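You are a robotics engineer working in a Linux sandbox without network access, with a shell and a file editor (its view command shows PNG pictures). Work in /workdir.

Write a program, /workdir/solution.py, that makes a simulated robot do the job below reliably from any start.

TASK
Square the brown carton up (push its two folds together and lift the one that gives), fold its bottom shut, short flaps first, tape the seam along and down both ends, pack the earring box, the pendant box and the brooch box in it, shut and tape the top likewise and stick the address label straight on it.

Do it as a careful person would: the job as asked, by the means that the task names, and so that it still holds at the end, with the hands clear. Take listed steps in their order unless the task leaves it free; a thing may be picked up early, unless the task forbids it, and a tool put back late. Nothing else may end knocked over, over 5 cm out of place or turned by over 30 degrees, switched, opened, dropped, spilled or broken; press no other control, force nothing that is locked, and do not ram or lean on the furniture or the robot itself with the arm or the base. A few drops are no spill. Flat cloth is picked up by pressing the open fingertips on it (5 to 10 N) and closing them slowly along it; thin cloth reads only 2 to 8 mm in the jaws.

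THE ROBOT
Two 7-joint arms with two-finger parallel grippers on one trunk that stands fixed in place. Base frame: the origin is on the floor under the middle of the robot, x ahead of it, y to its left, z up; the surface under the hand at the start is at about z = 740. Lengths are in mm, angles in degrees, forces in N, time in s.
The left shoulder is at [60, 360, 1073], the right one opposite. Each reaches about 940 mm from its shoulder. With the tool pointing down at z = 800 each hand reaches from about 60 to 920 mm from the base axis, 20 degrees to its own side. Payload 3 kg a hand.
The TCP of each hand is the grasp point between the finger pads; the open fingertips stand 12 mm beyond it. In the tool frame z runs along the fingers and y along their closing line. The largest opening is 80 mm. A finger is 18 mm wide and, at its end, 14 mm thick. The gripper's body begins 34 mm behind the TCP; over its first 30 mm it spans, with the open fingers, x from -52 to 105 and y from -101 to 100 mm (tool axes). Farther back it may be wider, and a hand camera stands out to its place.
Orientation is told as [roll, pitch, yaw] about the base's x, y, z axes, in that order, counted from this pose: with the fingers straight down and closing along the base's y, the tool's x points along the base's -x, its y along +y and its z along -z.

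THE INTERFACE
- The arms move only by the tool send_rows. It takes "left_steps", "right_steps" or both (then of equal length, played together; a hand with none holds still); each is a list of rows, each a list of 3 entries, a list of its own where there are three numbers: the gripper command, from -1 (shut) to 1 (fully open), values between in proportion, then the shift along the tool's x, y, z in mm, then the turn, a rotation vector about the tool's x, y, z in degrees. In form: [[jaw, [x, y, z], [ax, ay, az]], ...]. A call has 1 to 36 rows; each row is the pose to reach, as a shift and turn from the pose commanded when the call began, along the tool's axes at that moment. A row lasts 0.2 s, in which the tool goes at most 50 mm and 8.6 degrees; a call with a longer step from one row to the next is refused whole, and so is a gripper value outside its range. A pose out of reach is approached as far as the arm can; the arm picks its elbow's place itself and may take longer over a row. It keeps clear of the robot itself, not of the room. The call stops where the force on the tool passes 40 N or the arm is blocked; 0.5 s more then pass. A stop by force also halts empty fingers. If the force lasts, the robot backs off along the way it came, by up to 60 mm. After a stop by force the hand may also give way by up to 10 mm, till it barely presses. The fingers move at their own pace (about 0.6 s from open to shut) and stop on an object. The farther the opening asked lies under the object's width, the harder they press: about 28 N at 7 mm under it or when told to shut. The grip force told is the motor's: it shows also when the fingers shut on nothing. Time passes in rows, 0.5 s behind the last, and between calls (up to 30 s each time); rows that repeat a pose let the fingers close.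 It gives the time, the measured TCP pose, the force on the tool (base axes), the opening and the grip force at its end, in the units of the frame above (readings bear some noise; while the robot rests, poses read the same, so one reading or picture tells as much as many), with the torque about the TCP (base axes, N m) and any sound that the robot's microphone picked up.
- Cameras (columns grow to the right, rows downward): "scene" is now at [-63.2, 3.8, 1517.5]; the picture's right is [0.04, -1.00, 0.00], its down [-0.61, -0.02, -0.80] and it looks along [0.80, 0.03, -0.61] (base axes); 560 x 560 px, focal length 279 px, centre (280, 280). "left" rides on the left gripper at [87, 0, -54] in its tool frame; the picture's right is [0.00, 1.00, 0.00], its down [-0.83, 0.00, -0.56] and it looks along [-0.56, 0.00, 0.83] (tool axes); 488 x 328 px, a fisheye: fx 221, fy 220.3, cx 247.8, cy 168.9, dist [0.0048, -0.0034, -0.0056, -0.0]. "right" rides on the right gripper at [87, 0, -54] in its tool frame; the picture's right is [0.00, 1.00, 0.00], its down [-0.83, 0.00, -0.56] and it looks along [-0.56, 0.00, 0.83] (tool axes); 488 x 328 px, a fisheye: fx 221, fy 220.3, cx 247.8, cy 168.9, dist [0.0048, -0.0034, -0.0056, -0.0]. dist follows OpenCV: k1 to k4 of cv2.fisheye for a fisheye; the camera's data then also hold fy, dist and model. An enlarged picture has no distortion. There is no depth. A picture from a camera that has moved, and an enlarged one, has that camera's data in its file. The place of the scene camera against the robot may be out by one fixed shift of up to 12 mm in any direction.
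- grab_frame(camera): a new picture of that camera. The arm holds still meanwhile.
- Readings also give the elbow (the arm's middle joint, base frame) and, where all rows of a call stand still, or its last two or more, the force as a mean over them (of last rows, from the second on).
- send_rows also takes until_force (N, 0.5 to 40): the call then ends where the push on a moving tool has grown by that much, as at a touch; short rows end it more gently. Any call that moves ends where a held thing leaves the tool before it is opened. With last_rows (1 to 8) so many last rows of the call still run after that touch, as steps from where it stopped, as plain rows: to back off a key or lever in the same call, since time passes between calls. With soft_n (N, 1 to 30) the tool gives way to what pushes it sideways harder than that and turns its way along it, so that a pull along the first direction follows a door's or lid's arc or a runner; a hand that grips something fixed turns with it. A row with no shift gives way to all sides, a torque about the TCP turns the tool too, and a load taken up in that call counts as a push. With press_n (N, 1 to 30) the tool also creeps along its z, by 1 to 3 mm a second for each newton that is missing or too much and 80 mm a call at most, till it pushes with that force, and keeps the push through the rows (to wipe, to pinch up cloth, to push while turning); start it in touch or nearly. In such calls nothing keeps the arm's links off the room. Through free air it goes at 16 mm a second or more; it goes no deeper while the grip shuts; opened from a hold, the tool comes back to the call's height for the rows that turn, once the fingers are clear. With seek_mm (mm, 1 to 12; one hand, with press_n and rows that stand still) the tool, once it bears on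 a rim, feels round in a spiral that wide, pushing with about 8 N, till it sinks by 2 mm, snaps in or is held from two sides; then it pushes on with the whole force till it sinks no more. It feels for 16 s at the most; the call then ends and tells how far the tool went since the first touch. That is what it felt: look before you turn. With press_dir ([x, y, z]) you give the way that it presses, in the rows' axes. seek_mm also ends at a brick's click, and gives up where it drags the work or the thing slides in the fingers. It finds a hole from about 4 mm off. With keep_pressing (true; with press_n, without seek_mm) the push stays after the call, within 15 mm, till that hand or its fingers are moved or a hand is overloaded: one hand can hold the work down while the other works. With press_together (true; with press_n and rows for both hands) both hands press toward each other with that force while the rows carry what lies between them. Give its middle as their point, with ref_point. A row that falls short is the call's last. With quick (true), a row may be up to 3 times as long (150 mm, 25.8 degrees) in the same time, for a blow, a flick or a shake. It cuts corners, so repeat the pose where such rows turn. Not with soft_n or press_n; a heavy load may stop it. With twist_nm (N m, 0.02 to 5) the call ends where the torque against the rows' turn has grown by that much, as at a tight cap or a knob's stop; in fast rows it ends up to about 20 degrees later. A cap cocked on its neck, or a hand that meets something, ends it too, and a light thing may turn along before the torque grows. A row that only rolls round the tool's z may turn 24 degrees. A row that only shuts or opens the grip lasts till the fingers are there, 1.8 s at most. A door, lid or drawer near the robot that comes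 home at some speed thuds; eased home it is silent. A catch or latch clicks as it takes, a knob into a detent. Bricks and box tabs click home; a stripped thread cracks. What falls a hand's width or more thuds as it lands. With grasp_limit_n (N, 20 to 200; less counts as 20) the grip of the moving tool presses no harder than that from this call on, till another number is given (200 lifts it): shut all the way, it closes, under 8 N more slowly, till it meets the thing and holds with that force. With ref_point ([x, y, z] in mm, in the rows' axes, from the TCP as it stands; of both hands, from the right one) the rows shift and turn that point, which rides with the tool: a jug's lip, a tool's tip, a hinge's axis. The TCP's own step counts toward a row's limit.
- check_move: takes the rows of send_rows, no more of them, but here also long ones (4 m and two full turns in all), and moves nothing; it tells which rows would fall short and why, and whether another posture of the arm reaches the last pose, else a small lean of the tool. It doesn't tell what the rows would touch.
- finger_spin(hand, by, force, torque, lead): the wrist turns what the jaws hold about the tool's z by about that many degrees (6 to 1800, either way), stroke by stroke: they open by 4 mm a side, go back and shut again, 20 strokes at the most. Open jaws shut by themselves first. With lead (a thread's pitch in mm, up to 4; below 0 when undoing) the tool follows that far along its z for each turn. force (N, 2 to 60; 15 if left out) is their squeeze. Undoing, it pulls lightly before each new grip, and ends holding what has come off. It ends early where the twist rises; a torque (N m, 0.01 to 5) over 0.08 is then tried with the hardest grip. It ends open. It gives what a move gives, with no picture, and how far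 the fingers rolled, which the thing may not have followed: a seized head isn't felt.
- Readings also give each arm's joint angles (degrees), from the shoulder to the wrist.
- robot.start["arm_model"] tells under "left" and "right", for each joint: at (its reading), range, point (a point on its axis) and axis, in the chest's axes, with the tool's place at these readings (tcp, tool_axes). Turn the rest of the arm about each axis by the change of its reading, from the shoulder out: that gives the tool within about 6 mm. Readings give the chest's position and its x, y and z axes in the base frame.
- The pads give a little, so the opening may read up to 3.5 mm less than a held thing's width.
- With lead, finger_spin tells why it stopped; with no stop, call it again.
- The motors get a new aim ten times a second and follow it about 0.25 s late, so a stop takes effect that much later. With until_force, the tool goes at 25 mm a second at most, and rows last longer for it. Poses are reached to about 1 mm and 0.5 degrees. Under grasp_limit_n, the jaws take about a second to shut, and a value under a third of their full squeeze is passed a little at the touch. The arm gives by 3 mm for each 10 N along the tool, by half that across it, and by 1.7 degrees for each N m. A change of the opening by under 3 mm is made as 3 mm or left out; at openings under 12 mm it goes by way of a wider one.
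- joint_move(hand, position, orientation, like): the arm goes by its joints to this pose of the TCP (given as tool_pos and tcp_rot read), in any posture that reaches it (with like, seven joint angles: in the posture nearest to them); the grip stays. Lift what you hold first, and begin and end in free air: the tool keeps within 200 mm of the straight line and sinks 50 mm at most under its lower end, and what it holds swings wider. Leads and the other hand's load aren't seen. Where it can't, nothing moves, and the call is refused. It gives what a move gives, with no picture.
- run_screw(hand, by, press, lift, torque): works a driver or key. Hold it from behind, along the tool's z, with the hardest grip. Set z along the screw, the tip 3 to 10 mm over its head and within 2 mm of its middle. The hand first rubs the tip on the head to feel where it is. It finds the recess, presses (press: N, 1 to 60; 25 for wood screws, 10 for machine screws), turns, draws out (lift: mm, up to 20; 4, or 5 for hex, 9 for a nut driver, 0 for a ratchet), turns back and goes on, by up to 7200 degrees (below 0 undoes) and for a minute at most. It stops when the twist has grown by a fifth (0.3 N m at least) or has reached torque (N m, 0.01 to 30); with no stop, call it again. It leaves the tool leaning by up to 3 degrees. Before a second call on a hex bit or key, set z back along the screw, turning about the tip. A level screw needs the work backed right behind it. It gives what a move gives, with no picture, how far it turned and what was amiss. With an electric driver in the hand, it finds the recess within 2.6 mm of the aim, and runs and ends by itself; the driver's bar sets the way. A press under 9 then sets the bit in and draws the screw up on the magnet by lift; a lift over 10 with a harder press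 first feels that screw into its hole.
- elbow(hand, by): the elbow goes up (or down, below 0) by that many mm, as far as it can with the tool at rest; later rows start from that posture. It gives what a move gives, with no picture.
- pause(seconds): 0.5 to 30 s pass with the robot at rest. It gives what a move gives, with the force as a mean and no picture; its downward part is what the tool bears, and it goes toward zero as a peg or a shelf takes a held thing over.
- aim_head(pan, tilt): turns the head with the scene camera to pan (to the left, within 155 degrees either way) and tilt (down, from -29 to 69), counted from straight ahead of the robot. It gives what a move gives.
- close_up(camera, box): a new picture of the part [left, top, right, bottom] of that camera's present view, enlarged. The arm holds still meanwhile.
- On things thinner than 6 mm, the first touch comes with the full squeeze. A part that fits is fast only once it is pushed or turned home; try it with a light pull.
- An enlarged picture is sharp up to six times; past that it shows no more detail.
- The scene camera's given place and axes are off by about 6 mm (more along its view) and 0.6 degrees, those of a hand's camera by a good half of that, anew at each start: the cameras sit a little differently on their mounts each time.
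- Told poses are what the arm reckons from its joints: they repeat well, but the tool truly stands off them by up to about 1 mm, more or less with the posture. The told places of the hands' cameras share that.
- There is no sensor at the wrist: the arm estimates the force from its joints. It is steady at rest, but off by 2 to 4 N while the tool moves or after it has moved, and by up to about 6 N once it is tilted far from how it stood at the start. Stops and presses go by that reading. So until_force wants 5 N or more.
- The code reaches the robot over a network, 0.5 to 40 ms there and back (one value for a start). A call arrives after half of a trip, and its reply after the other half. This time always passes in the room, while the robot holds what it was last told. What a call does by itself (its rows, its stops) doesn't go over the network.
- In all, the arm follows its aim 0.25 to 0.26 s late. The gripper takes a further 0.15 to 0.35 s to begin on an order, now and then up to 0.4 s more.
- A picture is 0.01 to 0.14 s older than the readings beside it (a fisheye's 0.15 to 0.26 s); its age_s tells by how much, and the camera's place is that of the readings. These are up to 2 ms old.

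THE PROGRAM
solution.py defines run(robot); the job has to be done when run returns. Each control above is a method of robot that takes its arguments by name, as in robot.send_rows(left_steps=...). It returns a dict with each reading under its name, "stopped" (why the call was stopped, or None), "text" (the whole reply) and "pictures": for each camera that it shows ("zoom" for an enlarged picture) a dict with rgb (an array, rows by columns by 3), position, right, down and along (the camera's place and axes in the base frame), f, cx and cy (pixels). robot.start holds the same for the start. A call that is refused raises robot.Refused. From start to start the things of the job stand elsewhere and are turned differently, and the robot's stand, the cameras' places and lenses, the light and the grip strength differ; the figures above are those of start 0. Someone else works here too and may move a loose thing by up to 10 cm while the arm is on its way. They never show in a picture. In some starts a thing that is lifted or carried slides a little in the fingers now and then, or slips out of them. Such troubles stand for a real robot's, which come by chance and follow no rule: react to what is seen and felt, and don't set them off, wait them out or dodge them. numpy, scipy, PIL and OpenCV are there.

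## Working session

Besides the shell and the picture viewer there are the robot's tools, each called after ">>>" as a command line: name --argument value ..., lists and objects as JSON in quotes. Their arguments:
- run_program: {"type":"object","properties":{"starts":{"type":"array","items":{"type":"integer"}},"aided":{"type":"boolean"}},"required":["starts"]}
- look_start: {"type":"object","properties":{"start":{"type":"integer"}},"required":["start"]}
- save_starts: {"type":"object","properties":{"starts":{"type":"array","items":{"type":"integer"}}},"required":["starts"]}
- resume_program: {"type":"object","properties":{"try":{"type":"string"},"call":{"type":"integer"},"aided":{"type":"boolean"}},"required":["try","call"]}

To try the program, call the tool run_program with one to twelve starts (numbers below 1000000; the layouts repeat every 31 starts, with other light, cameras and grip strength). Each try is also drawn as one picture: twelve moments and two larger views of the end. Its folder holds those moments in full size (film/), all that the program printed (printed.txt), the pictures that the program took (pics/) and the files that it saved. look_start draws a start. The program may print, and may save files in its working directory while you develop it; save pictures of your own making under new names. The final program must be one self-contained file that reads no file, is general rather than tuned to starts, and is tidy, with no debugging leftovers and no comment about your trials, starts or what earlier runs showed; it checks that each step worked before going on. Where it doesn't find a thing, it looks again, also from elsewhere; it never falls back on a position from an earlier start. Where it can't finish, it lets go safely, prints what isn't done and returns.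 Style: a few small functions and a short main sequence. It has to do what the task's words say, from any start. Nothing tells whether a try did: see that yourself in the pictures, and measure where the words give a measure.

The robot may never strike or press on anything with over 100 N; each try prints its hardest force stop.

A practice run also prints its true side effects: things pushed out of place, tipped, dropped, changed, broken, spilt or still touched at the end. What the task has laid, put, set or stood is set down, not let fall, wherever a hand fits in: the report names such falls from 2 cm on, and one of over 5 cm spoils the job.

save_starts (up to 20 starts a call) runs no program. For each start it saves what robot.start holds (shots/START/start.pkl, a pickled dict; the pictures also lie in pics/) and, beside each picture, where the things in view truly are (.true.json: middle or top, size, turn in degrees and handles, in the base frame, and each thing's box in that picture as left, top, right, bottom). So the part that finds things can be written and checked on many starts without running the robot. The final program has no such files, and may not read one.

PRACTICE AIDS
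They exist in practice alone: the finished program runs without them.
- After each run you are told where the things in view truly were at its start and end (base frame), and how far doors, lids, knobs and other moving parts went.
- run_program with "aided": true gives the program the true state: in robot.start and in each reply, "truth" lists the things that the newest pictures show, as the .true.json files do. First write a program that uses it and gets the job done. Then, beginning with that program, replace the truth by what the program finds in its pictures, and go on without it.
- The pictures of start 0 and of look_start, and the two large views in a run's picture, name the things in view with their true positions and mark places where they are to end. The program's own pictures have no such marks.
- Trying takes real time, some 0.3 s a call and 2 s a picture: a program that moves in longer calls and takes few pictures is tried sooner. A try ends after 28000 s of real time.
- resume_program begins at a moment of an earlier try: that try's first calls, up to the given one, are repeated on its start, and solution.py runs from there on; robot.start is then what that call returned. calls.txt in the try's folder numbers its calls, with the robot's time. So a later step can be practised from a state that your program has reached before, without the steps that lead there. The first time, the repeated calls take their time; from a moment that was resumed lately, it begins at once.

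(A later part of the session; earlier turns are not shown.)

```bash
cd /workdir; sed -n 120,182p dev/p1_see.py; cat dev/p2_do.py
```

```text
        off = np.hypot(seen[..., 0], seen[..., 1]) + 1e-9
        if pic.get('model') == 'fisheye':
            angle = np.arctan2(off, seen[..., 2])
            radius = angle * np.polyval([*pic['dist'][::-1], 1], np.minimum(angle, 1.4) ** 2)
        else:
            radius = off / np.maximum(seen[..., 2], 1)
        return (seen[..., :2] * (radius / off)[..., None] * [pic['f'], pic.get('fy', pic['f'])]
                + [pic['cx'] - .5, pic['cy'] - .5])

    def read(self, image, pixels):
        pixels = pixels.astype(np.float32)
        return cv2.remap(image, pixels[..., 0], pixels[..., 1], cv2.INTER_LINEAR)

    def visible(self, blocks, samples):
        """The samples in view, their pixels, their normals, and 1 or -1 where those lead onto or off a lit top."""
        points, ways, one, other = on_blocks(blocks, samples)
        pixels = self.project(points)
        inside = ((pixels > 4) & (pixels < np.subtract(self.rgb.shape[1::-1], 5))).all(axis=1)
        inside &= ~hidden(blocks if self.screen is None else np.vstack([blocks, self.screen]), points, self.eye)
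        normals = (self.project(points + ways) - pixels)[:, ::-1] * [1, -1]
        normals /= np.linalg.norm(normals, axis=1, keepdims=True) + 1e-9
        inwards = -other * (one[:, 2:] > .8) - one * (other[:, 2:] > .8)
        lit = np.sign(((self.project(points + inwards) - pixels) * normals).sum(axis=1))
        return samples[inside], pixels[inside], normals[inside], lit[inside]

    def scale(self, point):
        """Pixels to a mm at that point."""
        return self.picture['f'] / np.linalg.norm(point - self.eye)

    def colours(self, points):
        return self.read(self.rgb, self.project(points))

    def plan(self, z, corner, size):
        """The picture as seen from above on the plane z, a pixel to a mm, rows along x."""
        return self.colours(np.dstack([*np.indices(size), np.zeros(size)]) + vec(*corner, z))

    def edge_strength(self, pixels, normals, lit):
        """From 0 to 1: how clear an edge with each normal is at that row of pixels."""
        dx, dy = (self.read(slope, pixels) for slope in self.slopes)
        nx, ny = normals.T[:, :, None, None]
        across, along = dx * nx + dy * ny, dx * ny - dy * nx
        clear = np.maximum(np.linalg.norm(across, axis=2) - np.linalg.norm(along, axis=2), 0)
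        clear *= across.sum(axis=2) * lit[:, None] >= 0
        return clear / (clear + .05)

    def edge_maps(self, blur):
        """Edge strengths for normals 15 degrees apart, widened by blur pixels."""
        if blur not in self.maps:
            pixels = np.dstack(np.indices(self.rgb.shape[:2])[::-1])
            maps = (self.edge_strength(pixels, heading(a)[None, :2], vec(1)) for a in range(0, 360, 15))
            self.maps[blur] = np.array([cv2.GaussianBlur(cv2.dilate(m, np.ones((blur,) * 2)), (0, 0), blur / 3)
                                        for m in maps])
        return self.maps[blur]

    def search(self, shape, pose, reach, index=2, changes=(0,)):
        """The pose that meets most edges, up to reach mm away and with one of its numbers changed."""
        step = np.clip(reach / 10, 2, 6)
        grid = np.array([(x, y, 0) for x, y in product(np.arange(-reach, reach + 1, step), repeat=2)])
        maps, best = self.edge_maps(int(step * self.scale(vec(*pose[:2], TABLE)) / 2) * 2 + 1), (-np.inf, pose)
        for change in changes:
            tried = pose + np.eye(len(pose))[index] * change
            blocks = shape(*tried)
            samples, _, normals, lit = self.visible(blocks, edge_samples(blocks, 14))


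# ---------------------------------------------------------------- squaring

def drag_flat(arms, flat, goal, spots):
    """Slides the flat carton, towards the robot first, under the fingertips of each hand at its spot along it."""
    def pressing(at, hand, up=0):
        height, lean = (16.5, 10) if hand == LEFT else (19.5, 0)
        return Pose(at.O + at.X * spots[hand] + UP * (height + up), axes(leaning(at.X, lean), at.X), 60)
    arms.travel({hand: pressing(flat, hand, 20) for hand in spots}, 900)
    arms.move({hand: pressing(flat, hand) for hand in spots}, 4)
    nearer = flat._replace(O=vec(goal.O[0], *flat.O[1:]))
    arms.move({hand: [pressing(nearer, hand), pressing(goal, hand)] for hand in spots}, 10, 2)
    arms.move({hand: pressing(goal, hand, 20) for hand in spots}, 5)


def raise_fold(arms, flat):
    """Pushes the two folds together and lifts the right one, which gives."""
    O, X, Y = flat

    def hands(angle, push):
        lean = np.clip(angle - 20, 0, 42)
        R = axes(leaning(X, lean), X)
        left = O + X * (push - HALF_LENGTH) + UP * (1.5 + lean * .155) - R @ vec(9, 0, 12)
        right = (O + X * (HALF_LENGTH + 9 - push + 2 * HALF_WIDTH * cos(angle) + CARD * sin(angle))
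                 + UP * (14 + 2 * HALF_WIDTH * max(0, sin(angle) - .035)))
        return Pose(left, R, 80), Pose(right, axes(-UP, X), 80)
    left, right = hands(0, -8)
    arms.travel({LEFT: shifted(left, UP * 30), RIGHT: shifted(right, UP * 30)}, 900)
    arms.move({LEFT: left, RIGHT: right}, 10)
    arms.move(both([hands(0, 13)] * 3), 4)
    arms.move(both(hands(a, np.interp(a, [8, 20, 40, 80], [13, 7, 3, 2])) for a in range(4, 77, 4)), 6)
    arms.move({RIGHT: [hands(a, -1)[1] for a in range(68, 19, -8)]}, 10)
    arms.move({RIGHT: shifted(arms.aim[RIGHT], X * 15 + UP * 10), LEFT: shifted(arms.aim[LEFT], UP * 15 - X * 8)}, 10)


def break_creases(arms, flat, rest):
    """Bends the walls past square, so that they spring back less."""
    O, X, Y = flat

    def stop(angle, push=2):
        lean = np.clip(angle - 22, 20, 58)
        R = axes(leaning(X, lean), X)
        height = 2 + max(18 * sin(lean), 61 * sin(lean) - 46 * cos(lean) + 5)
        wall = ((height - CARD) * cos(angle) - CARD) / sin(angle) - HALF_LENGTH
        return Pose(O + X * (wall + push) + UP * height - R @ vec(9, 0, 12), R, 80)

    def straddle(angle, press):
        """A fingertip on either side of the fold; they part as it opens, or it would wedge itself in."""
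        lean, seat, jaw = min(50, 90 - angle / 2), max(angle, 45), np.interp(angle, [35, 86], [16, 36])
        fold = O + X * HALF_LENGTH + UP * CARD + (X * cos(angle) + UP * sin(angle)) * (2 * HALF_WIDTH - press)
        lower = fold + UP * (CARD - jaw * sin(lean)) + X * (CARD + (CARD - jaw * sin(lean)) * cos(seat)) / sin(seat)
        fingers = leaning(-X, lean)
        return Pose(lower + (UP * sin(lean) - X * cos(lean)) * jaw / 2 - fingers * 12, axes(fingers, -Y), jaw)
    grip = straddle(rest, 0)
    arms.travel({RIGHT: shifted(grip, X * 25 + UP * 50), LEFT: shifted(stop(rest), UP * 20 - X * 8)}, 0)
    arms.move({RIGHT: [shifted(grip, X * 20), grip], LEFT: stop(rest, 0)}, 10)
    arms.move(both((stop(a, 4), straddle(a, np.interp(a, [30, 80], [1, 3]))) for a in range(30, 81, 10)), 8, 4)
    arms.move({LEFT: stop(86), RIGHT: straddle(86, 4)}, 4)
    press = 4
    for _ in range(3):      # the table's friction takes over from the left hand
        press += np.clip((24 - arms.force(RIGHT)[2]) / 3, -3, 4)
        arms.move({RIGHT: straddle(86, press)}, 3)
    arms.shift(LEFT, (UP - X) * 30, 10)
    arms.shift(LEFT, UP * 130 - X * 150, 35)
    for a in (95, 105, 115, 125, 135):
        arms.move({RIGHT: straddle(a, np.interp(a, [95, 135], [press, 2]))}, 8, 4)
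    arms.move({RIGHT: [straddle(a, -2) for a in range(125, 74, -10)]}, 10, 4)
    arms.shift(RIGHT, (X + UP * .7) * 45, 10)


def both(pairs):
    """Pairs of left and right poses as ways for the two hands."""
    return dict(zip((LEFT, RIGHT), zip(*pairs)))


def palms(left, right, across, slant=0):
    """Level hands whose fingertips touch two points from either side; across runs from left to right."""
    towards_robot = np.cross(across, UP)
    turns = [axes(way * cos(slant) - towards_robot * sin(slant), towards_robot) for way in (across, -across)]
    return [Pose(point - R @ vec(9 * (slant > 0), 0, 12), R, 16) for point, R in zip((left, right), turns)]


def roll_over(arms, across, middle, lift, goal):
    """Lifts what the hands squeeze, turns its near side up and sets its middle down at goal."""
    held = arms.aim[LEFT], arms.aim[RIGHT]

    def carried(angle, at, gap=0):
        Q = turn(across, -angle)
        return [Pose(at + Q @ (p - middle - R[:, 2] * gap), Q @ R, jaw) for p, R, jaw in held]
    top, over = middle + UP * lift, vec(goal[0], goal[1], middle[2] + lift)
    arms.move(both([carried(0, top)] + [carried(90 * k, top + (over - top) * k) for k in np.arange(1, 19) / 18]), 12)
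    arms.move(both([carried(90, goal + UP * 8)]), 12)
    arms.move(both([carried(90, goal), carried(90, goal, 12)]), 3)
    arms.move(both([carried(90, goal, 40)]), 12)


def stand_up(arms, flat, rest, goal):
    """Squeezes the lying sleeve square and stands it on its top flaps."""
    O, X, Y = flat

    def squeeze(angle, push):
        wall, out = X * cos(angle) + UP * sin(angle), X * sin(angle) - UP * cos(angle)
        left = O + UP * CARD - X * (HALF_LENGTH - push) + wall * 97 - out * CARD - UP * 21.5
        right = O + UP * CARD + X * (HALF_LENGTH - push) + wall * 143 + out * CARD - UP * 21.5
        return palms(left + UP * 43, right, X)
    left, right = squeeze(rest, -35)
    arms.travel({LEFT: left, RIGHT: right}, 930)
    arms.move(both([squeeze(rest, -5)]), 15)
    arms.move(both([squeeze(rest, 1)] + [squeeze(a, 2) for a in np.linspace(rest, 90, 5)[1:]] + [squeeze(90, 8)]), 4)
    roll_over(arms, X, O + UP * (CARD + HALF_WIDTH), 85, vec(*goal, RIM_BOTTOM_UP - HALF_HEIGHT + 1))


def flip(arms, carton):
    """Turns the carton from bottom up to upright, in two quarter turns by its long walls."""
    O, X, Y = carton
    end, wall = HALF_LENGTH + CARD, HALF_WIDTH + CARD
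    middle = vec(O[0], O[1], RIM_BOTTOM_UP - HALF_HEIGHT)
    on_end = vec(O[0] + 35, O[1], TABLE + end)
    upright = vec(O[0], O[1], RIM_UPRIGHT - HALF_HEIGHT)
    for start, grip, lift, goal in ((middle, middle, 65, on_end), (on_end, on_end - X * 30 + UP * 10, 40, upright)):
        def squeeze(push):
            return palms(grip + Y * (wall - push), grip - Y * (wall - push), -Y, 20)
        arms.travel(dict(zip((LEFT, RIGHT), squeeze(-35))), 900)
        arms.move(both([squeeze(-5)]), 15)
        arms.move(both([squeeze(7)]), 3)
        roll_over(arms, -Y, start, lift, goal + UP * .5)


# ------------------------------------------------------------------- flaps

def folding(crease, inwards, camera, angle, radius, lean, jaw, finger=1):
    """The pose in which the leading (1) or trailing (-1) fingertip holds a flap at an angle from upright."""
    fingers = leaning(inwards, lean)
    closing = inwards * cos(lean) + UP * sin(lean)
    outer = UP * sin(angle) - inwards * cos(angle)
    tip = crease + radius * (inwards * sin(angle) + UP * cos(angle)) + outer * (CARD + 6.75 * abs(closing @ outer))
    return Pose(tip - closing * finger * (jaw / 2 + 6.75) - fingers * 12, axes(fingers, camera), jaw)


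def fold_short_flaps(arms, carton, furthest=174):
    """Both at once, far past level, from where they spring back to level. The seam lies across the table."""
    O, X, Y = carton

    def hands(angle):
        return [folding(O + end * HALF_LENGTH - UP * 3.9, -end, -Y, angle, 38, min(45, (190 - angle) * .7), 64)
                for end in (-X, X)]
    left, right = hands(-25)
    arms.travel({LEFT: shifted(left, UP * 40 - X * 45), RIGHT: shifted(right, UP * 40 + X * 45)}, O[2] + 110)
    arms.move(both([(left, right)]), 20)
    arms.move(both(hands(a) for a in [*range(0, 161, 10), furthest, furthest]), 5, 4)
    arms.move(both(hands(a) for a in range(150, 69, -20)), 6, 4)
    arms.move({LEFT: shifted(arms.aim[LEFT], UP * 80 - X * 50), RIGHT: shifted(arms.aim[RIGHT], UP * 80 + X * 50)})


def spread_long_flaps(arms, carton):
    """Bends both long flaps outwards, to let a hand in. The seam points ahead."""
    O, X, Y = carton

    def hands(angle):
        return [folding(O + side * (HALF_WIDTH + CARD), side, -X, angle, 56, -35, 56, -1) for side in (Y, -Y)]
    left, right = hands(-8)
    arms.travel({LEFT: shifted(left, UP * 45), RIGHT: shifted(right, UP * 45)}, O[2] + 130)
    arms.move(both([(left, right)]), 12)
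    arms.move(both(hands(a) for a in range(0, 101, 10)), 6)
    arms.move({hand: shifted(arms.aim[hand], UP * 110) for hand in SIDE}, 12)


def fold_long_flaps(arms, carton, spread):
    """Both at once, to level; they spring back half way. The seam points ahead."""
    O, X, Y = carton

    def hands(angle):
        return [folding(O + side * HALF_WIDTH + X * 15, -side, -X, angle, 45, 48, 70) for side in (Y, -Y)]
    left, right = hands(-spread - 22)
    arms.travel({LEFT: shifted(left, (UP + Y) * 45), RIGHT: shifted(right, (UP - Y) * 45)}, O[2] + 110)
    arms.move(both([(left, right)]), 15)
    arms.move(both(hands(a) for a in [*np.arange(-spread, 91, 10), 98]), 6)
    arms.move(both(hands(a) for a in (75, 55, 35)), 10)
    arms.move({LEFT: shifted(arms.aim[LEFT], (UP + Y) * 45), RIGHT: shifted(arms.aim[RIGHT], (UP - Y) * 45)})


def swivel(arms, carton, flaps, goal):
    """Pinches the flap that is to face left and slides the carton to goal."""
    sides = [-carton.Y, carton.X, carton.Y, -carton.X]
    across = int(abs(goal.X[1]) > .7)
    n = max((across, across + 2), key=lambda n: sides[n] @ heading(135))
    along = UP * cos(flaps[n]) - sides[n] * sin(flaps[n])
    crease = carton.O + sides[n] * ((HALF_WIDTH, HALF_LENGTH)[across] + CARD / 2) - UP * 3.9 * across
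    pinch = Pose(crease + along * 66, axes(-along, np.cross(sides[n], UP)), 44)
    arms.travel({LEFT: shifted(pinch, along * 45)}, carton.O[2] + 120)
    arms.move({LEFT: pinch}, 12)
    check(1 < arms.grip(LEFT, 0) < 6, 'the flap is not between the fingers')
    angle, way = wrap(bearing(-goal.X if across else goal.Y) - bearing(sides[n])), []
    for k in np.arange(1, 25) / 24:
        Q, middle = turn(UP, angle * k), carton.O + (goal.O - carton.O) * k
        way.append(Pose(middle + Q @ (pinch.p - carton.O) + UP * min(1, 12 * (1 - k)), Q @ pinch.R, 0))
    arms.move({LEFT: way}, 10)
    arms.grip(LEFT, 30)
    arms.shift(LEFT, Q @ along * 45)


# ---------------------------------------------------- taking, putting down

def take(arms, hand, pose, jaw, width, beside=0):
    """Goes down beside a pose, then to it, and shuts the fingers to jaw on a thing of that width."""
    arms.move({hand: shifted(pose, beside + UP * 35)}, 20)
    arms.move({hand: [shifted(pose, beside), pose]}, 5, until_force=10)
    check(abs(arms.grip(hand, jaw) - width) < 4 and arms.holding[hand], 'the fingers hold nothing of the right width')
    arms.source[hand] = pose
    arms.shift(hand, UP * 15, 8)


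def put_down(arms, hand, pose, height):
    shut = pose._replace(jaw=arms.aim[hand].jaw)
    arms.move({hand: arms.route(hand, shifted(shut, UP * 25), height)}, 25)
    arms.attempt({hand: shifted(shut, UP * .5)}, 5, until_force=10)
    arms.grip(hand, pose.jaw)
    arms.shift(hand, UP * 70)


# ------------------------------------------------------------------ taping

def on_gun(gun, back=0):
    return Pose(gun.O - gun.X * back, axes(leaning(gun.X, GUN_TILT), -gun.X), 44)


def slide_gun(arms, gun, by):
    """Draws the lying gun nearer, or pushes it back, by the end of its handle."""
    take(arms, RIGHT, on_gun(gun, 100), 0, 22)
    put_down(arms, RIGHT, on_gun(gun, 100 + by), 0)


def gun_at(carton, x, z, tilt, y=0):
    """The right hand's pose with the gun's roller x along the seam and z over the shut flaps."""
    O, X, Y = carton
    handle = UP * cos(tilt) - X * sin(tilt)
    return Pose(O + X * x + Y * y + UP * (z + 2) + handle * 169 + np.cross(Y, handle) * 36,
                axes(Y * cos(GUN_TILT - 1) - handle * sin(GUN_TILT - 1), handle), 0)


def hold_long_flaps(arms, carton):
    """The left fingers get astride both long flaps and press them down."""
    O, X, Y = carton

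    def astride(angle, press=0):
        return Pose(O - X * 80 + UP * (12 + CARD + 60 * cos(angle) - press), axes(-UP, -X),
                    min(80, 2 * (HALF_WIDTH - 60 * sin(angle) + CARD * cos(angle))))
    arms.travel({LEFT: astride(30, -25)}, O[2] + 110)
    arms.move({LEFT: [astride(a) for a in range(30, 91, 4)] + [astride(90, 10)]}, 5)
    check(arms.force(LEFT)[2] < 26, 'the long flaps do not go down')


def tape_seam(arms, carton):
    """Up the far end, along the seam and down the near end, while the left hand holds the flaps down."""
    O, X, Y = carton

    def gun(*at):
        return gun_at(carton, *at)
    arms.move({RIGHT: [gun(60, 20, 0, -200), gun(134, 0, -1, -110), gun(134, -41, -1)]}, 25)
    arms.move({RIGHT: gun(113, -40, -1)}, 4)
    arms.move({RIGHT: gun(104, 2, -1)}, 4)
    arms.move({RIGHT: [gun(107, 22, -1), gun(102, 22, 1), gun(98, 14, 3), gun(90, 11, 3), gun(40, 11, 3)]}, 4, 3)
    check(arms.width(RIGHT) < 25, 'the roller is caught at the far edge')
    arms.shift(LEFT, UP * 30, 6)
    arms.shift(LEFT, Y * 170 + UP * 20, 35)
    arms.move({RIGHT: [gun(10, 10, 12), gun(-100, 10, 12), gun(-105, 9, 35)]}, 6, 5)
    R = axes(leaning(-Y, 30), Y)
    hold = Pose(O + X * 30 + Y * 45 + UP * 2 - R @ vec(-9, 0, 12), R, 80)
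    arms.move({LEFT: [shifted(hold, UP * 50), shifted(hold, UP * 8)]}, 20)
    arms.move({LEFT: shifted(hold, -UP * 6)}, 4)
    arms.move({RIGHT: [gun(-112, 10, 45), gun(-120, 9, 55), gun(-127, 3, 62), gun(-129, -5, 66), gun(-127, -11, 72)]}, 4, 3)
    arms.move({RIGHT: gun(-121, -11, 74)}, 4, 3)
    arms.move({RIGHT: gun(-118, -35, 74)}, 4, 3)
    arms.move({RIGHT: [gun(-118, -35, 60), gun(-112, -35, 38)]}, 4, 3)
    arms.move({RIGHT: gun(-150, -37, 38)}, 4)
    arms.move({RIGHT: gun(-150, 0, 15, -150), LEFT: shifted(hold, UP * 50)}, 15)


# --------------------------------------------------------------- labelling

def pinching(tip, along, slope, jaw):
    """Fingers one above the other that point along a level way and slope down to tip."""
    fingers = leaning(along, 90 - slope)
    return Pose(tip - fingers * 12, axes(fingers, np.cross(UP, along)), jaw)


def take_label(arms, label):
    """Pinches the end that overhangs the feeder and peels the label off."""
    tip = label.O - label.X * 42

    def at(back, up, jaw):
        return pinching(tip - label.X * back + UP * up, label.X, 42, jaw)
    arms.travel({LEFT: at(40, 50, 34)}, 960)
    arms.move({LEFT: [at(30, 8, 34), at(0, 2, 34)]}, 8)
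    arms.attempt({LEFT: [at(0, 2 + k, 34 - 4.25 * k) for k in range(1, 9)]})     # it may come off with a jerk
    arms.grip(LEFT, 0)
    arms.move({LEFT: [at(2, 30, 0), at(12, 55, 0), at(35, 100, 0)]}, 5)


def lay_label(arms, carton):
    """Sets the label's free end on the left flap and lays the rest down, while the right hand holds the carton."""
    O, X, Y = carton
    end = O + UP * 2 + X * 57 + Y * 33

    def at(rise, slope, above=0, jaw=0):
        return pinching(end + (UP * sin(rise) - X * cos(rise)) * 98 + UP * above, X, slope, jaw)
    hold = Pose(O + X * 70 - Y * 45 + UP * 4 - leaning(Y, 30) * 12, axes(leaning(Y, 30), X), 0)
    arms.travel({LEFT: at(42, 30, 25), RIGHT: shifted(hold, UP * 15)}, 1000)
    arms.move({RIGHT: shifted(hold, -UP * 6)}, 4)
    arms.move({LEFT: [at(42, 30), at(30, 30), at(18, 38), at(9, 45)]}, 5, 3)
    arms.holding[LEFT] = False
    arms.move({LEFT: at(9, 45, 5, 14)}, 1)
    arms.shift(LEFT, -X * 40, 3)
    arms.move({hand: shifted(arms.aim[hand], UP * 60) for hand in SIDE}, 10)


def dab_label(arms, label):
    """Presses the label on all over with the right fingertips."""
    def at(x, up, jaw):
        return Pose(label.O + label.X * x + UP * (12 + up), axes(-UP, -label.X), jaw)
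    arms.travel({RIGHT: at(46, 15, 0)}, 950)
    for jaw, way in ((0, 1), (22, -1), (44, 1)):
        arms.move({RIGHT: [at(x * way, up, jaw) for x in np.linspace(46, -46, 6) for up in (6, -5, -5, -5, 6)]}, 8)
    arms.shift(RIGHT, UP * 50)
```

```bash
cd /workdir; cat dev/p3_box.py dev/p4_job.py; cat dev/aid.py
```

```text
# ------------------------------------------------------------------- boxes

CUBE_EDGES = np.array([p for p in product(np.linspace(-1, 1, 7), repeat=3) if np.sort(np.abs(p))[1] == 1])
CARRIES = [Grip(hand, quarter, tilt, 6 - tilt / 8) for hand, tilt, quarter in product(SIDE, (0, 25, 45), range(4))]
PULLS = (0, 10), (2, 10), (0, 42), (1, 35), (3, 35)     # the camera's quarter and the fingers' tilt


def box_shape(name, at):
    size = BOXES[name].size
    return cuboid_shape(size, TABLE + size[2], *at)


def feeder_shape(label):
    return np.vstack([cuboid_shape(size, FEEDER_TOP, *(label.O + label.X * behind)[:2], bearing(label.X))
                      for size, behind in (((122, 120, 75), 26), ((114, 76, 20), 0))])


def region(x0, x1, y0, y1, top=TABLE + 30):
    return cuboid_shape((x1 - x0, y1 - y0, 300), top, (x0 + x1) / 2, (y0 + y1) / 2, 0)


def gap(one, other):
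    """The least distance between two shapes up to 20 mm, below 0 where they overlap."""
    other = other[(distance(other, one[:, 3]).T < np.linalg.norm(one[:, 4], axis=1) + 20).any(axis=1)]
    return min(distance(a, (CUBE_EDGES * b[:, None, 4] @ b[:, :3] + b[:, None, 3]).reshape(-1, 3)).min(initial=20)
               for a, b in ((one, other), (other, one)))


def on_box(name, at, grip, slack=22, up=0):
    """The hand's pose at a box, its fingers slack mm wider than the box."""
    size, camera = BOXES[name].size, heading(at[2] + 90 * grip.quarter)
    return Pose(vec(*at[:2], TABLE + size[2] + up - grip.depth),
                axes(leaning(camera, grip.tilt), camera), size[1 - grip.quarter % 2] + slack)


def within_reach(hand, pose):
    wrist = pose.p - pose.R[:, 2] * 210 - vec(60, SIDE[hand] * 360, 1073)
    twist = SIDE[hand] * (swing_and_twist(hand, pose.R)[3] - bearing(wrist))
    return np.linalg.norm(wrist) < 785 and -15 < twist < 280


def pulling(name, at, grip, up):
    """Shut fingers that lean away from their shoulder, their tips up mm over the box's lid."""
    away = bearing(at[:2] - (60, SIDE[grip.hand] * 360))
    R = axes(leaning(heading(away), grip.tilt), heading(away + 90 * grip.quarter))
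    lowest = vec(-9, -13.5, -12) * np.sign(R[2].round(2))
    return Pose(vec(*at[:2], TABLE + BOXES[name].size[2] + up) - heading(away) * 12 - R @ lowest, R, 0)


class Places:
    """Where the carton is worked on: far enough onto the table not to tip, and within both hands' reach."""

    def __init__(self, table, gun):
        x, further = table.front + 100, table.front - 530
        y = max(-180 + .8 * further, gun.O[1] + max(0, -110 * gun.X[1]) + 390)
        self.flat = place(x - 10, y, -90)
        self.across = place(x + 10, y, -90, RIM_BOTTOM_UP)
        self.ahead = partial(place, x, y, -4 - further / 6)
        self.packing = place(x - 38, -98 + 1.4 * further, -90, RIM_UPRIGHT)

    def packing_zone(self):
        x, y, _ = self.packing.O
        return region(0, x + 85, y - 145, y + 115)

    def work_zone(self, flat):
        """What has to be free of boxes: the way of the flat carton, the work places and the left hand's room."""
        x, y, _ = self.flat.O
        ways = [lying_shape(at, flat.O[1] + (y - flat.O[1]) * k, bearing(flat.X) * (1 - k) - 90 * k)
                for at, k in ((flat.O[0], 0), (x, 0), (x, .5))]
        lean = self.ahead().Y[0]
        return np.vstack([*ways, region(0, x + 145, -600, y + 125), region(0, x + 110 + 180 * lean, y, y + 200),
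                          region(0, x + 60, y, y + 250), region(0, self.packing.O[0] + 145, y, self.packing.O[1] + 145)])


class Layout:
    """Plans how to get the boxes out of a zone and to where they can be picked up for packing."""

    def __init__(self, arms, table, feeder, carton, packing, zone, first):
        self.arms, self.table, self.zone, self.first = arms, table, zone, first
        fixed = [feeder, region(table.front + 400, 1200, -600, 600, 1000)]
        self.now = np.vstack([*fixed, carton])
        self.later = np.vstack([*fixed, standing_shape(RIM_UPRIGHT, *packing.O[:2], -90, 0, -46, 0, -46, 0)])

    def possible(self, name, at, grips, obstacles):
        """Those of the grips that the box fits into, that touch nothing else and that the arm can reach."""
        for grip in grips:
            pose, lifted = on_box(name, at, grip), on_box(name, at, grip, up=50)
            if pose.jaw <= 80 and within_reach(grip.hand, pose):
                shapes = [hand_shape(pose), hand_shape(lifted), moved(box_shape(name, at), np.eye(3), UP * 50)]
                if gap(np.vstack(shapes), obstacles) > 6 and self.arms.reaches(grip.hand, [shifted(pose, UP * 100), pose]):
                    yield grip

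    def at_packing(self, name, boxes):
        """What will stand about when it is this box's turn to be packed."""
        order = list(BOXES)
        return np.vstack([self.later] + [box_shape(other, boxes[other]) for other in order[order.index(name) + 1:]
                                         if other in boxes])

    def packing_grips(self, name, boxes):
        grips = [Grip(LEFT, quarter, PACKING_TILT, 4 * (name != next(iter(BOXES)))) for quarter in (0, 2, 1, 3)]
        return self.possible(name, boxes[name], grips, self.at_packing(name, boxes))

    def fault(self, name, boxes):
        """0 for a box that is ready to be packed, 1 if it can be readied in its turn, 2 if not, 3 in the zone.

        3 more if it has to be moved now and no grip can get at it.
        """
        at = boxes[name]
        if gap(box_shape(name, at), self.zone) < 0:
            fault = 3
        elif any(self.packing_grips(name, boxes)):
            return 0
        elif name != self.first and any(self.possible(name, at, CARRIES, self.at_packing(name, boxes))):
            return 1
        else:
            fault = 2
        return fault + 3 * (not any(self.carrying_grips(name, boxes)))

    def faults(self, boxes):
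        return sum(self.fault(name, boxes) for name in boxes)

    def obstacles(self, name, boxes):
        return np.vstack([self.now] + [box_shape(*other) for other in boxes.items() if other[0] != name])

    def spots(self, name, boxes):
        """Free places and turns for a box, those with room about them and far to the left first."""
        front, left = self.table
        taken = np.vstack([self.obstacles(name, boxes), self.zone, region(0, 1200, left, 900), region(0, front, -600, 900)])
        grid = np.array([(x, y, TABLE + 15) for x in range(front + 40, 830, 10) for y in range(left - 40, -60, -10)])
        room = distance(taken, grid).min(axis=1)
        for n in np.argsort(-np.minimum(room, 42) - grid[:, 1] / 20 + grid[:, 0] / 200):
            turned = (vec(*grid[n, :2], yaw) for yaw in (0, 90, 180, 270, 45, 135, 225, 315) if room[n] > 32)
            yield from (at for at in turned if gap(box_shape(name, at), taken) > 10)

    def carrying_grips(self, name, boxes):
        return self.possible(name, boxes[name], CARRIES, self.obstacles(name, boxes))

    def carries(self, boxes, perfect):
        """Each box, grip and new place that lessen the faults, or leave none that the box has a part in."""
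        faults = self.faults(boxes)
        for name in boxes:
            grips = list(self.carrying_grips(name, boxes))
            without = self.faults({other: at for other, at in boxes.items() if other != name})
            for to in self.spots(name, boxes) if grips and without < faults else ():
                for grip in self.possible(name, to, grips, self.obstacles(name, boxes)):
                    if self.faults({**boxes, name: to}) > (without if perfect else faults - 1):
                        break
                    yield Move(carry_box, name, grip, to), [on_box(name, at, grip, up=up)
                                                            for at in (boxes[name], to) for up in (80, 0, 80)]

    def pulls(self, boxes, names, most):
        """Each way to press on one of the named boxes and slide it that leaves at most so many faults, the best first."""
        found = []
        for far, name, way in product((70, 35), names, (150, 180, 120, 210, 90, 240)):
            path, obstacles = boxes[name] + np.linspace(0, far, 5)[:, None] * heading(way), self.obstacles(name, boxes)
            if (path[-1][0] > self.table.front + 50 and path[-1][1] < self.table.left - 50
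                    and gap(np.vstack([box_shape(name, at) for at in path[1:]]), obstacles) > 2):
                faults = self.faults({**boxes, name: path[-1]})
                for (quarter, tilt), hand in product(PULLS if faults <= most else (), SIDE):
                    grip = Grip(hand, quarter, tilt, 0)
                    hands = [pulling(name, at, grip, 0) for at in path]
                    if within_reach(hand, hands[0]) and gap(np.vstack([*map(hand_shape, hands)]), obstacles) > 5:
                        found.append((faults, Move(pull_box, name, grip, path[-1]), [shifted(hands[0], UP * 80), *hands]))
        yield from (pull[1:] for pull in sorted(found, key=lambda pull: pull[0]))

    def next_move(self, boxes):
        """The best move that the arm can make, or None."""
        faults, walled_in = self.faults(boxes), [name for name, at in boxes.items() if self.fault(name, {name: at}) > 3]
        for kind in (self.pulls(boxes, walled_in, faults + 1), self.carries(boxes, True), self.carries(boxes, False),
                     self.pulls(boxes, boxes, faults - 1)) if faults else ():
            for move, way in islice(kind, 25):
                if self.arms.reaches(move.grip.hand, way):
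                    return move
        return None

    def plan(self, boxes):
        """The moves that leave the fewest faults, over all orders of taking the boxes."""
        plans = [(self.faults(boxes), [])]
        for order in permutations(boxes):
            state, moves = {name: boxes[name] for name in order}, []
            while len(moves) < 8 and (move := self.next_move(state)):
                state[move.name] = move.to
                moves.append(move)
            if not self.faults(state):
                return moves
            plans.append((self.faults(state), moves))
        return min(plans, key=lambda plan: (plan[0], len(plan[1])))[1]


def take_box(arms, eyes, name, at, grip):
    """Looks again from just above the box, takes it and lifts it off the table."""
    arms.travel({grip.hand: on_box(name, at, grip, up=60)}, 980)
    at = eyes.box_below(grip.hand, name, at)
    pose = on_box(name, at, grip)
    take(arms, grip.hand, pose, pose.jaw - 24.5, pose.jaw - 23)


def carry_box(arms, eyes, name, at, grip, to):
    take_box(arms, eyes, name, at, grip)
    put_down(arms, grip.hand, on_box(name, to, grip), 870)


def pull_box(arms, eyes, name, at, grip, to):
    """Slides a box that no grip can get at along the table, under the fingertips."""
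    arms.travel({grip.hand: pulling(name, at, grip, 50)}, 980)
    eyes.box_below(grip.hand, name, at)
    arms.move({grip.hand: pulling(name, at, grip, 12)}, 15)
    arms.move({grip.hand: pulling(name, at, grip, -3)}, 3)
    arms.move({grip.hand: [pulling(name, to, grip, -3), pulling(name, to, grip, 40)]}, 8)


def lower_in(arms, carton, name, grip):
    """Stacks the held box in the middle of the carton, clear of the short flaps' sweep. The seam lies across."""
    floor = TABLE + CARD + sum(BOXES[other].size[2] for other in list(BOXES)[:list(BOXES).index(name)])
    at = vec(*(carton.O - carton.Y * 10)[:2], bearing(-carton.Y) - 90 * grip.quarter)

    def hand(bottom, slack=-2.5):
        return on_box(name, at, grip, slack, bottom - TABLE)
    arms.move({LEFT: arms.route(LEFT, hand(RIM_UPRIGHT + 40), RIM_UPRIGHT + 125)}, 25)
    arms.move({LEFT: hand(floor + 25)}, 10, until_force=12)
    arms.attempt({LEFT: hand(floor + 1.5)}, 4, until_force=10)
    arms.grip(LEFT, hand(floor, 14).jaw)
    arms.move({LEFT: hand(RIM_UPRIGHT + 60, 14)}, 12)


# --------------------------------------------------------------------- job

def near(carton, goal, mm, degrees):
    return np.linalg.norm(carton.O - goal.O) < mm and abs(wrap(bearing(carton.X) - bearing(goal.X), 180)) < degrees


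class Job:
    """The steps. Each begins and ends with the hands parked and the carton just seen."""

    def __init__(self, robot):
        self.arms = Arms(robot)
        self.eyes = Eyes(self.arms)
        self.carton = place(700, -200, -90)     # the middle of the first search
        self.angles = [2]                       # of its walls while it lies, then of its upper flaps
        self.places = None
        self.boxes = dict.fromkeys(BOXES, vec(0, 0, 0))     # those still on the table
        self.gun_drawn = 0

    def do(self, step):
        """Tries a step until its checks hold."""
        for tries_left in range(4, -1, -1):
            try:
                return step()
            except (Stopped, self.arms.robot.Refused):
                self.let_go()
                if not tries_left:
                    raise
                self.look()

    def let_go(self):
        """Backs both hands off, puts what they carry back where it was and parks them."""
        arms = self.arms
        for hand in SIDE:
            if hand not in arms.source or arms.now[hand + '_gripper_force'] < 3 or arms.width(hand) < 10:
                arms.grip(hand, arms.width(hand) + 12)
            arms.attempt({hand: shifted(arms.aim[hand], -arms.aim[hand].R[:, 2] * 50)}, 8)
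        for hand, pose in list(arms.source.items()):
            put_down(arms, hand, pose, 1000)
        arms.park()

    def look(self, carton=None, angles=None):
        """Parks the hands and finds the carton, which is expected as given or as last seen."""
        self.arms.park()
        carton = carton or self.carton
        find = self.eyes.lying if carton.O[2] == TABLE else self.eyes.standing
        self.carton, self.angles = find(carton, self.angles if angles is None else angles)

    def look_round(self):
        self.look()
        check(self.eyes.calibrate(self.carton), 'the cameras do not agree')
        self.eyes.find_table()
        self.eyes.label()
        self.places = Places(self.eyes.table, self.eyes.gun())
        self.look()

    def arrange_boxes(self, zone):
        """Moves boxes until none is in the zone and each can be picked up for packing."""
        for _ in range(12):
            for name, at in self.eyes.boxes(self.boxes).items():
                off = at - self.boxes[name]
                if np.hypot(*off[:2]) > 4 or abs(wrap(off[2], 90)) > 5:     # less is noise, which must not change the plan
                    self.boxes[name] = at
            layout = Layout(self.arms, self.eyes.table, self.eyes.feeder, carton_shape(self.carton, self.angles),
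                            self.places.packing, zone, next(iter(self.boxes)))
            moves = layout.plan(self.boxes)
            if not moves:
                return layout
            act, name, grip, to = moves[0]
            act(self.arms, self.eyes, name, self.boxes[name], grip, to)
            self.boxes[name] = to
            self.look()
        raise Stopped('the boxes do not come out of the way')

    def make_room(self):
        self.arrange_boxes(self.places.work_zone(self.carton if self.carton.O[2] == TABLE else self.places.flat))

    def bring_near(self):
        """One hand fetches the flat carton, two set it straight."""
        goal = self.places.flat
        for spots, mm, degrees in (({RIGHT: 75}, 25, 90), ({LEFT: -75, RIGHT: 190}, 8, 3)):
            if not near(self.carton, goal, mm, degrees):
                self.make_room()
                drag_flat(self.arms, self.carton, goal, spots)
                self.look(goal)
            check(near(self.carton, goal, mm + 5, degrees + 1), 'the flat carton does not follow the fingers')

    def open_up(self):
        self.make_room()
        if self.angles[0] < 15:
            raise_fold(self.arms, self.carton)
            self.look()
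        check(self.angles[0] > 15, 'the fold does not rise')

    def square_up(self):
        if self.angles[0] < 58:
            break_creases(self.arms, self.carton, self.angles[0])
            self.look()
        check(self.angles[0] > 58, 'the walls spring back')

    def stand(self):
        self.make_room()
        stand_up(self.arms, self.carton, self.angles[0], self.places.across.O[:2])
        self.look(self.places.across, [0] * 4)

    def shut_short_flaps(self):
        fold_short_flaps(self.arms, self.carton)
        self.look(None, [self.angles[0], 88, self.angles[2], 88])
        check(min(self.angles[1::2]) > 78, 'the short flaps spring back')

    def turn_to(self, goal):
        swivel(self.arms, self.carton, self.angles, goal)
        self.look(goal, [np.mean(self.angles[::2]), np.mean(self.angles[1::2])] * 2)
        check(near(self.carton, goal, 20, 6), 'the carton does not turn')

    def turn_seam_ahead(self):
        self.turn_to(self.places.ahead(self.carton.O[2]))

    def shut_long_flaps(self):
        fold_long_flaps(self.arms, self.carton, max(0, -min(self.angles[::2])))
        self.look(None, [42, 90, 42, 90])
        check(min(self.angles[::2]) > 33, 'the long flaps spring back')

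    def tape(self):
        arms, gun = self.arms, self.eyes.gun()
        if not within_reach(RIGHT, on_gun(gun)):
            slide_gun(arms, gun, 45)
            self.gun_drawn += 45
            gun = self.eyes.gun()
        home = on_gun(gun)
        aside = Pose(vec(620, home.p[1], 1000), home.R, 0)
        take(arms, RIGHT, home, 0, 22, -gun.X * 10)       # one finger ends against the roll and braces the gun
        arms.move({RIGHT: aside}, 25)
        self.carton, self.angles = self.eyes.standing(self.carton, self.angles)
        hold_long_flaps(arms, self.carton)
        tape_seam(arms, self.carton)
        arms.move({RIGHT: aside}, 25)
        put_down(arms, RIGHT, home, 0)
        arms.park()
        check(self.eyes.tape_length(self.carton) > 30, 'the tape does not run along the seam and down the end')
        self.look(None, [])

    def push_gun_back(self):
        if self.gun_drawn:
            slide_gun(self.arms, self.eyes.gun(), -self.gun_drawn)
            self.arms.park()

    def turn_upright(self):
        self.make_room()
        flip(self.arms, self.carton)
        self.look(self.carton._replace(O=vec(*self.carton.O[:2], RIM_UPRIGHT)), [0] * 4)

    def open_wide(self):
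        spread_long_flaps(self.arms, self.carton)
        self.look(None, [-46, 0, -46, 0])
        check(max(self.angles[::2]) < -35, 'the long flaps spring back')

    def turn_for_packing(self):
        self.make_room()
        self.turn_to(self.places.packing)

    def pack(self, name):
        if not near(self.carton, self.places.packing, 20, 6):
            self.turn_for_packing()
        grip = next(self.arrange_boxes(self.places.packing_zone()).packing_grips(name, self.boxes), None)
        if not grip:
            self.turn_seam_ahead()
            raise Stopped(f'the {name} cannot be got at')
        take_box(self.arms, self.eyes, name, self.boxes[name], grip)
        self.arms.shift(LEFT, UP * 190, 25)
        self.carton, self.angles = self.eyes.standing(self.carton, self.angles)
        lower_in(self.arms, self.carton, name, grip)
        del self.boxes[name]
        self.look()

    def put_label_on(self):
        if not self.eyes.label_on(self.carton):
            take_label(self.arms, self.eyes.label())
            lay_label(self.arms, self.carton)
            self.look()
            check(self.eyes.label_on(self.carton), 'the label is not on the carton')

    def press_label(self):
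        label = self.eyes.label_on(self.carton)
        check(label, 'the label is not on the carton')
        dab_label(self.arms, label)
        self.look()
        label = self.eyes.label_on(self.carton)
        if not (label and near(label, self.carton, 60, 5)):
            raise Failed('the label does not lie straight on the carton')


def run(robot):
    job = Job(robot)
    shut = [job.shut_short_flaps, job.turn_seam_ahead, job.shut_long_flaps]
    stages = {'square the carton up': [job.look_round, job.bring_near, job.open_up, job.square_up, job.stand],
              'fold the bottom shut': shut,
              'tape the bottom': [job.tape],
              'pack the boxes': [job.turn_upright, job.open_wide, *(partial(job.pack, name) for name in BOXES)],
              'fold the top shut': shut,
              'tape the top': [job.tape, job.push_gun_back],
              'stick the label on': [job.put_label_on, job.press_label]}
    for n, steps in enumerate(stages.values()):
        try:
            for step in steps:
                job.do(step)
        except (Failed, robot.Refused) as trouble:
            print(f'Stopped because {trouble}. Not done:', ', '.join(list(stages)[n:]))
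            with suppress(Failed, robot.Refused):
                job.let_go()
            return
    print('The carton is packed, taped and labelled.')


# ------------------------------------------------------------ dev only
import json, pickle, sys, time
_LOG = open('log.txt', 'a')
def log(*a):
    _LOG.write(' '.join(str(x) for x in a) + '\n'); _LOG.flush()
np.set_printoptions(precision=1, suppress=True, linewidth=200)
_SH = {'bottom': 'b', 'top': 't', 'left': 'L', 'right': 'R', 'front': 'F', 'back': 'B', 'flap': '', 'wall': 'w', 'brown': '', 'carton': ''}
def truth(r):
    T = r.get('truth', []); T = T['things'] if isinstance(T, dict) else T
    return {t['name']: t for t in T}
class Counted:
    def __init__(s, robot): s._r = robot; s.n = 0; s.start = robot.start; s.Refused = robot.Refused; s.last = robot.start; s.heard = ''
    def __getattr__(s, name):
        f = getattr(s._r, name)
        def g(**k):
            r = f(**k); s.n += 1
            if 'truth' in r: s.last = r
            s.heard += ''.join(l.replace('heard:', '') for l in r['text'].split('\n') if 'heard' in l)
            return r
        return g
_R = [None]; _KEPT = []; _SHARES = []
def state(arms):
    T = truth(arms.robot.last)
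    a = ' '.join(sorted(''.join(_SH.get(w, w) for w in n.split()) + '=%d' % t['now'] for n, t in T.items() if 'now' in t and abs(t['now']) > 1.5 and not ('bottom' in n and abs(t['now'] - 90) < 1.5) and 'back wall' not in n and 'right wall' not in n))
    c = ['%s:%d,%d,%d/%d/%d' % (n[:3], *t['centre'], t['yaw'], t.get('tilt') or 0) for n, t in T.items() if n in ('brown carton', 'address label', 'red tape gun', *BOXES)]
    return ' '.join([*[(f"{h[0]}F{arms.force(h).round().astype(int)}w{arms.width(h):.0f}"+(f"g{arms.now[h+'_gripper_force']:.0f}" if arms.holding[h] else '')).replace('  ', ' ').replace('[ ', '[') for h in SIDE], a, *c])
def after(owner, name):
    def deco(post):
        f = getattr(owner, name)
        def g(*a, **k):
            try: r = f(*a, **k)
            except Failed as e:
                post(e, *a, **k); raise
            post(r, *a, **k); return r
        g.__name__ = name; setattr(owner, name, g)
    return deco
@after(Arms, 'attempt')
def _(r, arms, *a, **k):
    fr = sys._getframe(2)
    while fr.f_code.co_name in ('move', 'shift', 'travel', 'g', 'attempt'): fr = fr.f_back
    log('#%d' % arms.robot.n, '%s:%d' % (fr.f_code.co_name, fr.f_lineno - fr.f_code.co_firstlineno), state(arms), 'HEARD' + arms.robot.heard if arms.robot.heard else '', 'STOP ' + r if r else ''); arms.robot.heard = ''
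def keep(eyes, camera, view):
    _KEPT.append(dict(n=eyes.robot.n, camera=camera, picture=view.picture, error=view.error.copy(), hand=None if camera == 'scene' else tuple(eyes.arms.measured(camera, eyes.arms.width(camera))), truth=truth(eyes.robot.last), told=[]))
after(Eyes, 'head')(lambda v, eyes, *a: keep(eyes, 'scene', v))
after(Eyes, 'hand')(lambda v, eyes, hand: keep(eyes, hand, v))
_refine = refine
def refine(*a, **k):
    r = _refine(*a, **k); _SHARES.append('%.2f' % r[1]); return r
def told(what, pose, rim=None):
    if not _KEPT: return
    T = _KEPT[-1]['truth']; err = ''; sh = ','.join(_SHARES); _SHARES.clear()
    if pose is None or isinstance(pose, Exception): return log('   see #%d' % _R[0].n, what, 'NONE', sh, pose)
    _KEPT[-1]['told'].append((what, pose, sh, rim))
    t = T.get(what) or (T.get('brown carton') if what in ('lying', 'standing') else None)
    if t:
        c = vec(*t['centre'][:2]); yaw = t['yaw'] + 90 * (what in ('pendant box', 'address label'))
        if what == 'standing':
            n = heading(t['yaw'] + 90)[:2]; c = c + n * 76.75 * np.sign((pose[:2] - c) @ n)
        err = 'err %s' % np.r_[pose[:2] - c, wrap(pose[2] - yaw, 90 if 'ear' in what else 180)]
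    log('   see #%d' % _R[0].n, _KEPT[-1]['camera'][0], what, pose.round().astype(int), sh, err)
def _pl(p, more=()): return np.r_[p.O[:2], bearing(p.X), list(more)]
def _bad(r): return r is None or isinstance(r, Exception)
after(Eyes, 'lying')(lambda r, *a: told('lying', r if _bad(r) else _pl(*r)))
after(Eyes, 'standing')(lambda r, e, g, *a: told('standing', r if _bad(r) else _pl(*r), g.O[2]))
after(Eyes, 'box')(lambda r, e, v, n: told(n, r))
after(Eyes, 'box_below')(lambda r, e, h, n, g: told(n, r))
after(Eyes, 'label')(lambda r, *a: told('address label', r if _bad(r) else _pl(r)))
after(Eyes, 'label_on')(lambda r, *a: told('address label', r if _bad(r) else _pl(r)))
after(Eyes, 'tape_length')(lambda r, *a: log('   tape', r))
after(Eyes, 'gun_below')(lambda r, *a: told('red tape gun', r if _bad(r) else np.r_[(r.O + r.X * 26 + r.Y * 15.5)[:2], bearing(r.X)]))
after(Eyes, 'calibrate')(lambda r, e, *a: (log('   calibrated', r, *_SHARES, *[x.round(1).tolist() for x in e.errors.values()]), _SHARES.clear()))
def dump():
    pickle.dump(_KEPT, open('views.pkl', 'wb'))
if 'Job' in globals():
    after(Layout, 'plan')(lambda r, lay, boxes: log('   plan', [lay.fault(n, boxes) for n in boxes], *['%s %s %s%d/%d %s;' % (m.act.__name__[:4], m.name[:3], m.grip.hand[0], m.grip.quarter, m.grip.tilt, m.to.astype(int)) for m in r]))
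    after(Job, 'look_round')(lambda r, j: log('   table', j.eyes.table, j.places and j.places.flat.O))
    _let_go = Job.let_go
    def let_go(job):
        log('TROUBLE', sys.exc_info()[1], state(job.arms)); job.eyes.head(vec(680, -100, 800), 450); _let_go(job)
    Job.let_go = let_go
    _do = Job.do
    def do(job, step):
        log('== #%d' % job.arms.robot.n, getattr(step, '__name__', None) or step.args, 't=%d' % job.arms.now['t'], time.strftime('%H:%M:%S')); return _do(job, step)
    Job.do = do
    _run = run
    def run(robot):
        _R[0] = Counted(robot)
        try: _run(_R[0])
        finally: log('== end', time.strftime('%H:%M:%S')); dump()
```

```bash
cd /workdir; cat dev/vt.py; ls runs | tail -50; cat brief.py | head -40
```

```text
import sys, pickle, glob, time, os, json
for f in ('p0_core', 'p1_see', 'p2_do', 'p3_box'): exec(open('/workdir/dev/%s.py' % f).read())
np.set_printoptions(precision=1, suppress=True, linewidth=200)
os.chdir('/workdir')
def overlay(view, blocks, S=2, crop=True):
    im = cv2.resize(view.picture['rgb'], None, fx=S, fy=S, interpolation=cv2.INTER_CUBIC).copy()
    m = view.match(blocks, 2); s = m.samples
    pp = view.project(on_blocks(blocks, s)[0])
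    for p, a in zip(pp, m.met):
        cv2.circle(im, tuple(int(round(((v + .5) * S - .5) * 8)) for v in p), 10, (0, 255, 0) if a else (255, 0, 0), -1, cv2.LINE_AA, 3)
    if crop and len(pp):
        lo = np.maximum((pp.min(0) * S - 25).astype(int), 0); hi = (pp.max(0) * S + 25).astype(int); im = im[lo[1]:hi[1], lo[0]:hi[0]]
    return im
def sheet(ims, cols, w, f='/workdir/m.png'):
    ims = [cv2.resize(i, None, fx=min(w / i.shape[1], w / i.shape[0]), fy=min(w / i.shape[1], w / i.shape[0]), interpolation=cv2.INTER_AREA) for i in ims]
    rows = []
    for r in range(0, len(ims), cols):
        h = max(i.shape[0] for i in ims[r:r + cols]); row = np.zeros((h, w * cols, 3), np.uint8)
        for k, i in enumerate(ims[r:r + cols]): row[:i.shape[0], k * w:k * w + i.shape[1]] = i[:, :w]
        rows.append(row)
    cv2.imwrite(f, np.vstack(rows)[:, :, ::-1])
def load(d):
    V = pickle.load(open(d + '/views.pkl', 'rb'))
    for v in V: v['view'] = View(v['picture'], v['error'], Pose(*v['hand']) if v['hand'] else None)
    return V
def true_box(v, n):
    t = v['truth'].get(n)
    return t and vec(*t['centre'][:2], t['yaw'] + 90 * (n == 'pendant box'))
def fake(view, edge=None):
    e = Eyes.__new__(Eyes); e.edge = edge; e.head = lambda *a: view; e.looks = lambda *a: [view]; e.hand = lambda *a: view
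    return e
SH = []
_refine = refine
def refine(*a, **k):
    r = _refine(*a, **k); SH.append(round(r[1], 2)); return r
def shares():
    s = list(map(float, SH)); SH.clear(); return s
def layout(s):
    T = {}
    for c in ('scene', 'left', 'right'):
        for t in json.load(open(f'/workdir/shots/{s}/pics/000_{c}.true.json'))['things']: T[t['name']] = t
    return T
060_start45
060_start46
060_start47
060_start59
060_start60
060_start63
060_start71
060_start80
060_start85
061_start100
061_start101
061_start102
061_start107
061_start116
061_start122
061_start93
061_start94
061_start95
061_start96
061_start97
061_start99
062_start107
062_start93
063_start107
063_start43
064_start107
065_start107
066_start107
067_start107
068_start107
069_start107
070_start107
071_start107
072_start103
072_start104
072_start106
072_start107
072_start110
072_start112
072_start113
072_start115
072_start116
072_start117
072_start118
072_start97
073_start117
074_start117
075_start117
076_start117
077_start117
import sys,re
"""brief log: hides good sightings and quiet moves; -v REGEX shows more"""
args=sys.argv[1:]; extra=None
if args[0]=='-v': extra=args[1]; args=args[2:]
for d in args:
    print('#####',d); step=[]
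    def flush():
        if step: print(' '.join(step)); step.clear()
    for l in open(d+'/log.txt'):
        l=re.sub(r'  +',' ',l.rstrip()).replace('[ ','[')
        show=extra and re.search(extra,l)
        if l.startswith('=='):
            p=l.split(); step.append(p[1]+' '+re.sub(r"[(',]",'',p[2])+(' '+p[-1] if p[1] in('#0','end') else '')); continue
        m=re.match(r' see #\d+ \w (.*?) \[(.*?)\] ?([\d.,]*) ?(err \[(.*)\])?',l)
        if m and not show:
            e=[abs(float(x)) for x in m[5].split()] if m[5] else [0,0,0]; w=m[1]; sh=[float(x) for x in m[3].split(',') if x] or [1]
            lim={'standing':(6.5,2.5,.6),'lying':(3,1.5,.66),'red tape gun':(10,3,0)}.get(w,(3.6,2,.76))
            if (max(e[:2])<lim[0] and e[2]<lim[1] or 'lying' in w and '#2 ' in l) and max(sh)>=lim[2] and (len(sh)==1 or w not in('standing',)): continue
        if l.startswith('#') and not show:
            F=[abs(int(x)) for g in re.findall(r'F\[(.*?)\]',l) for x in g.split()]
            if max(F)<31 and not re.search('STOP|snap|thud|crack',l): continue
            if 'STOP' not in l and max(F)<31: l=l.split(' lF')[0]+' '+l[l.find('HEARD'):]
        if 'calibrated True' in l: l=l[:22]
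        flush(); print(l[:260])
    flush(); print(open(d+'/printed.txt').read()[-600:])
```

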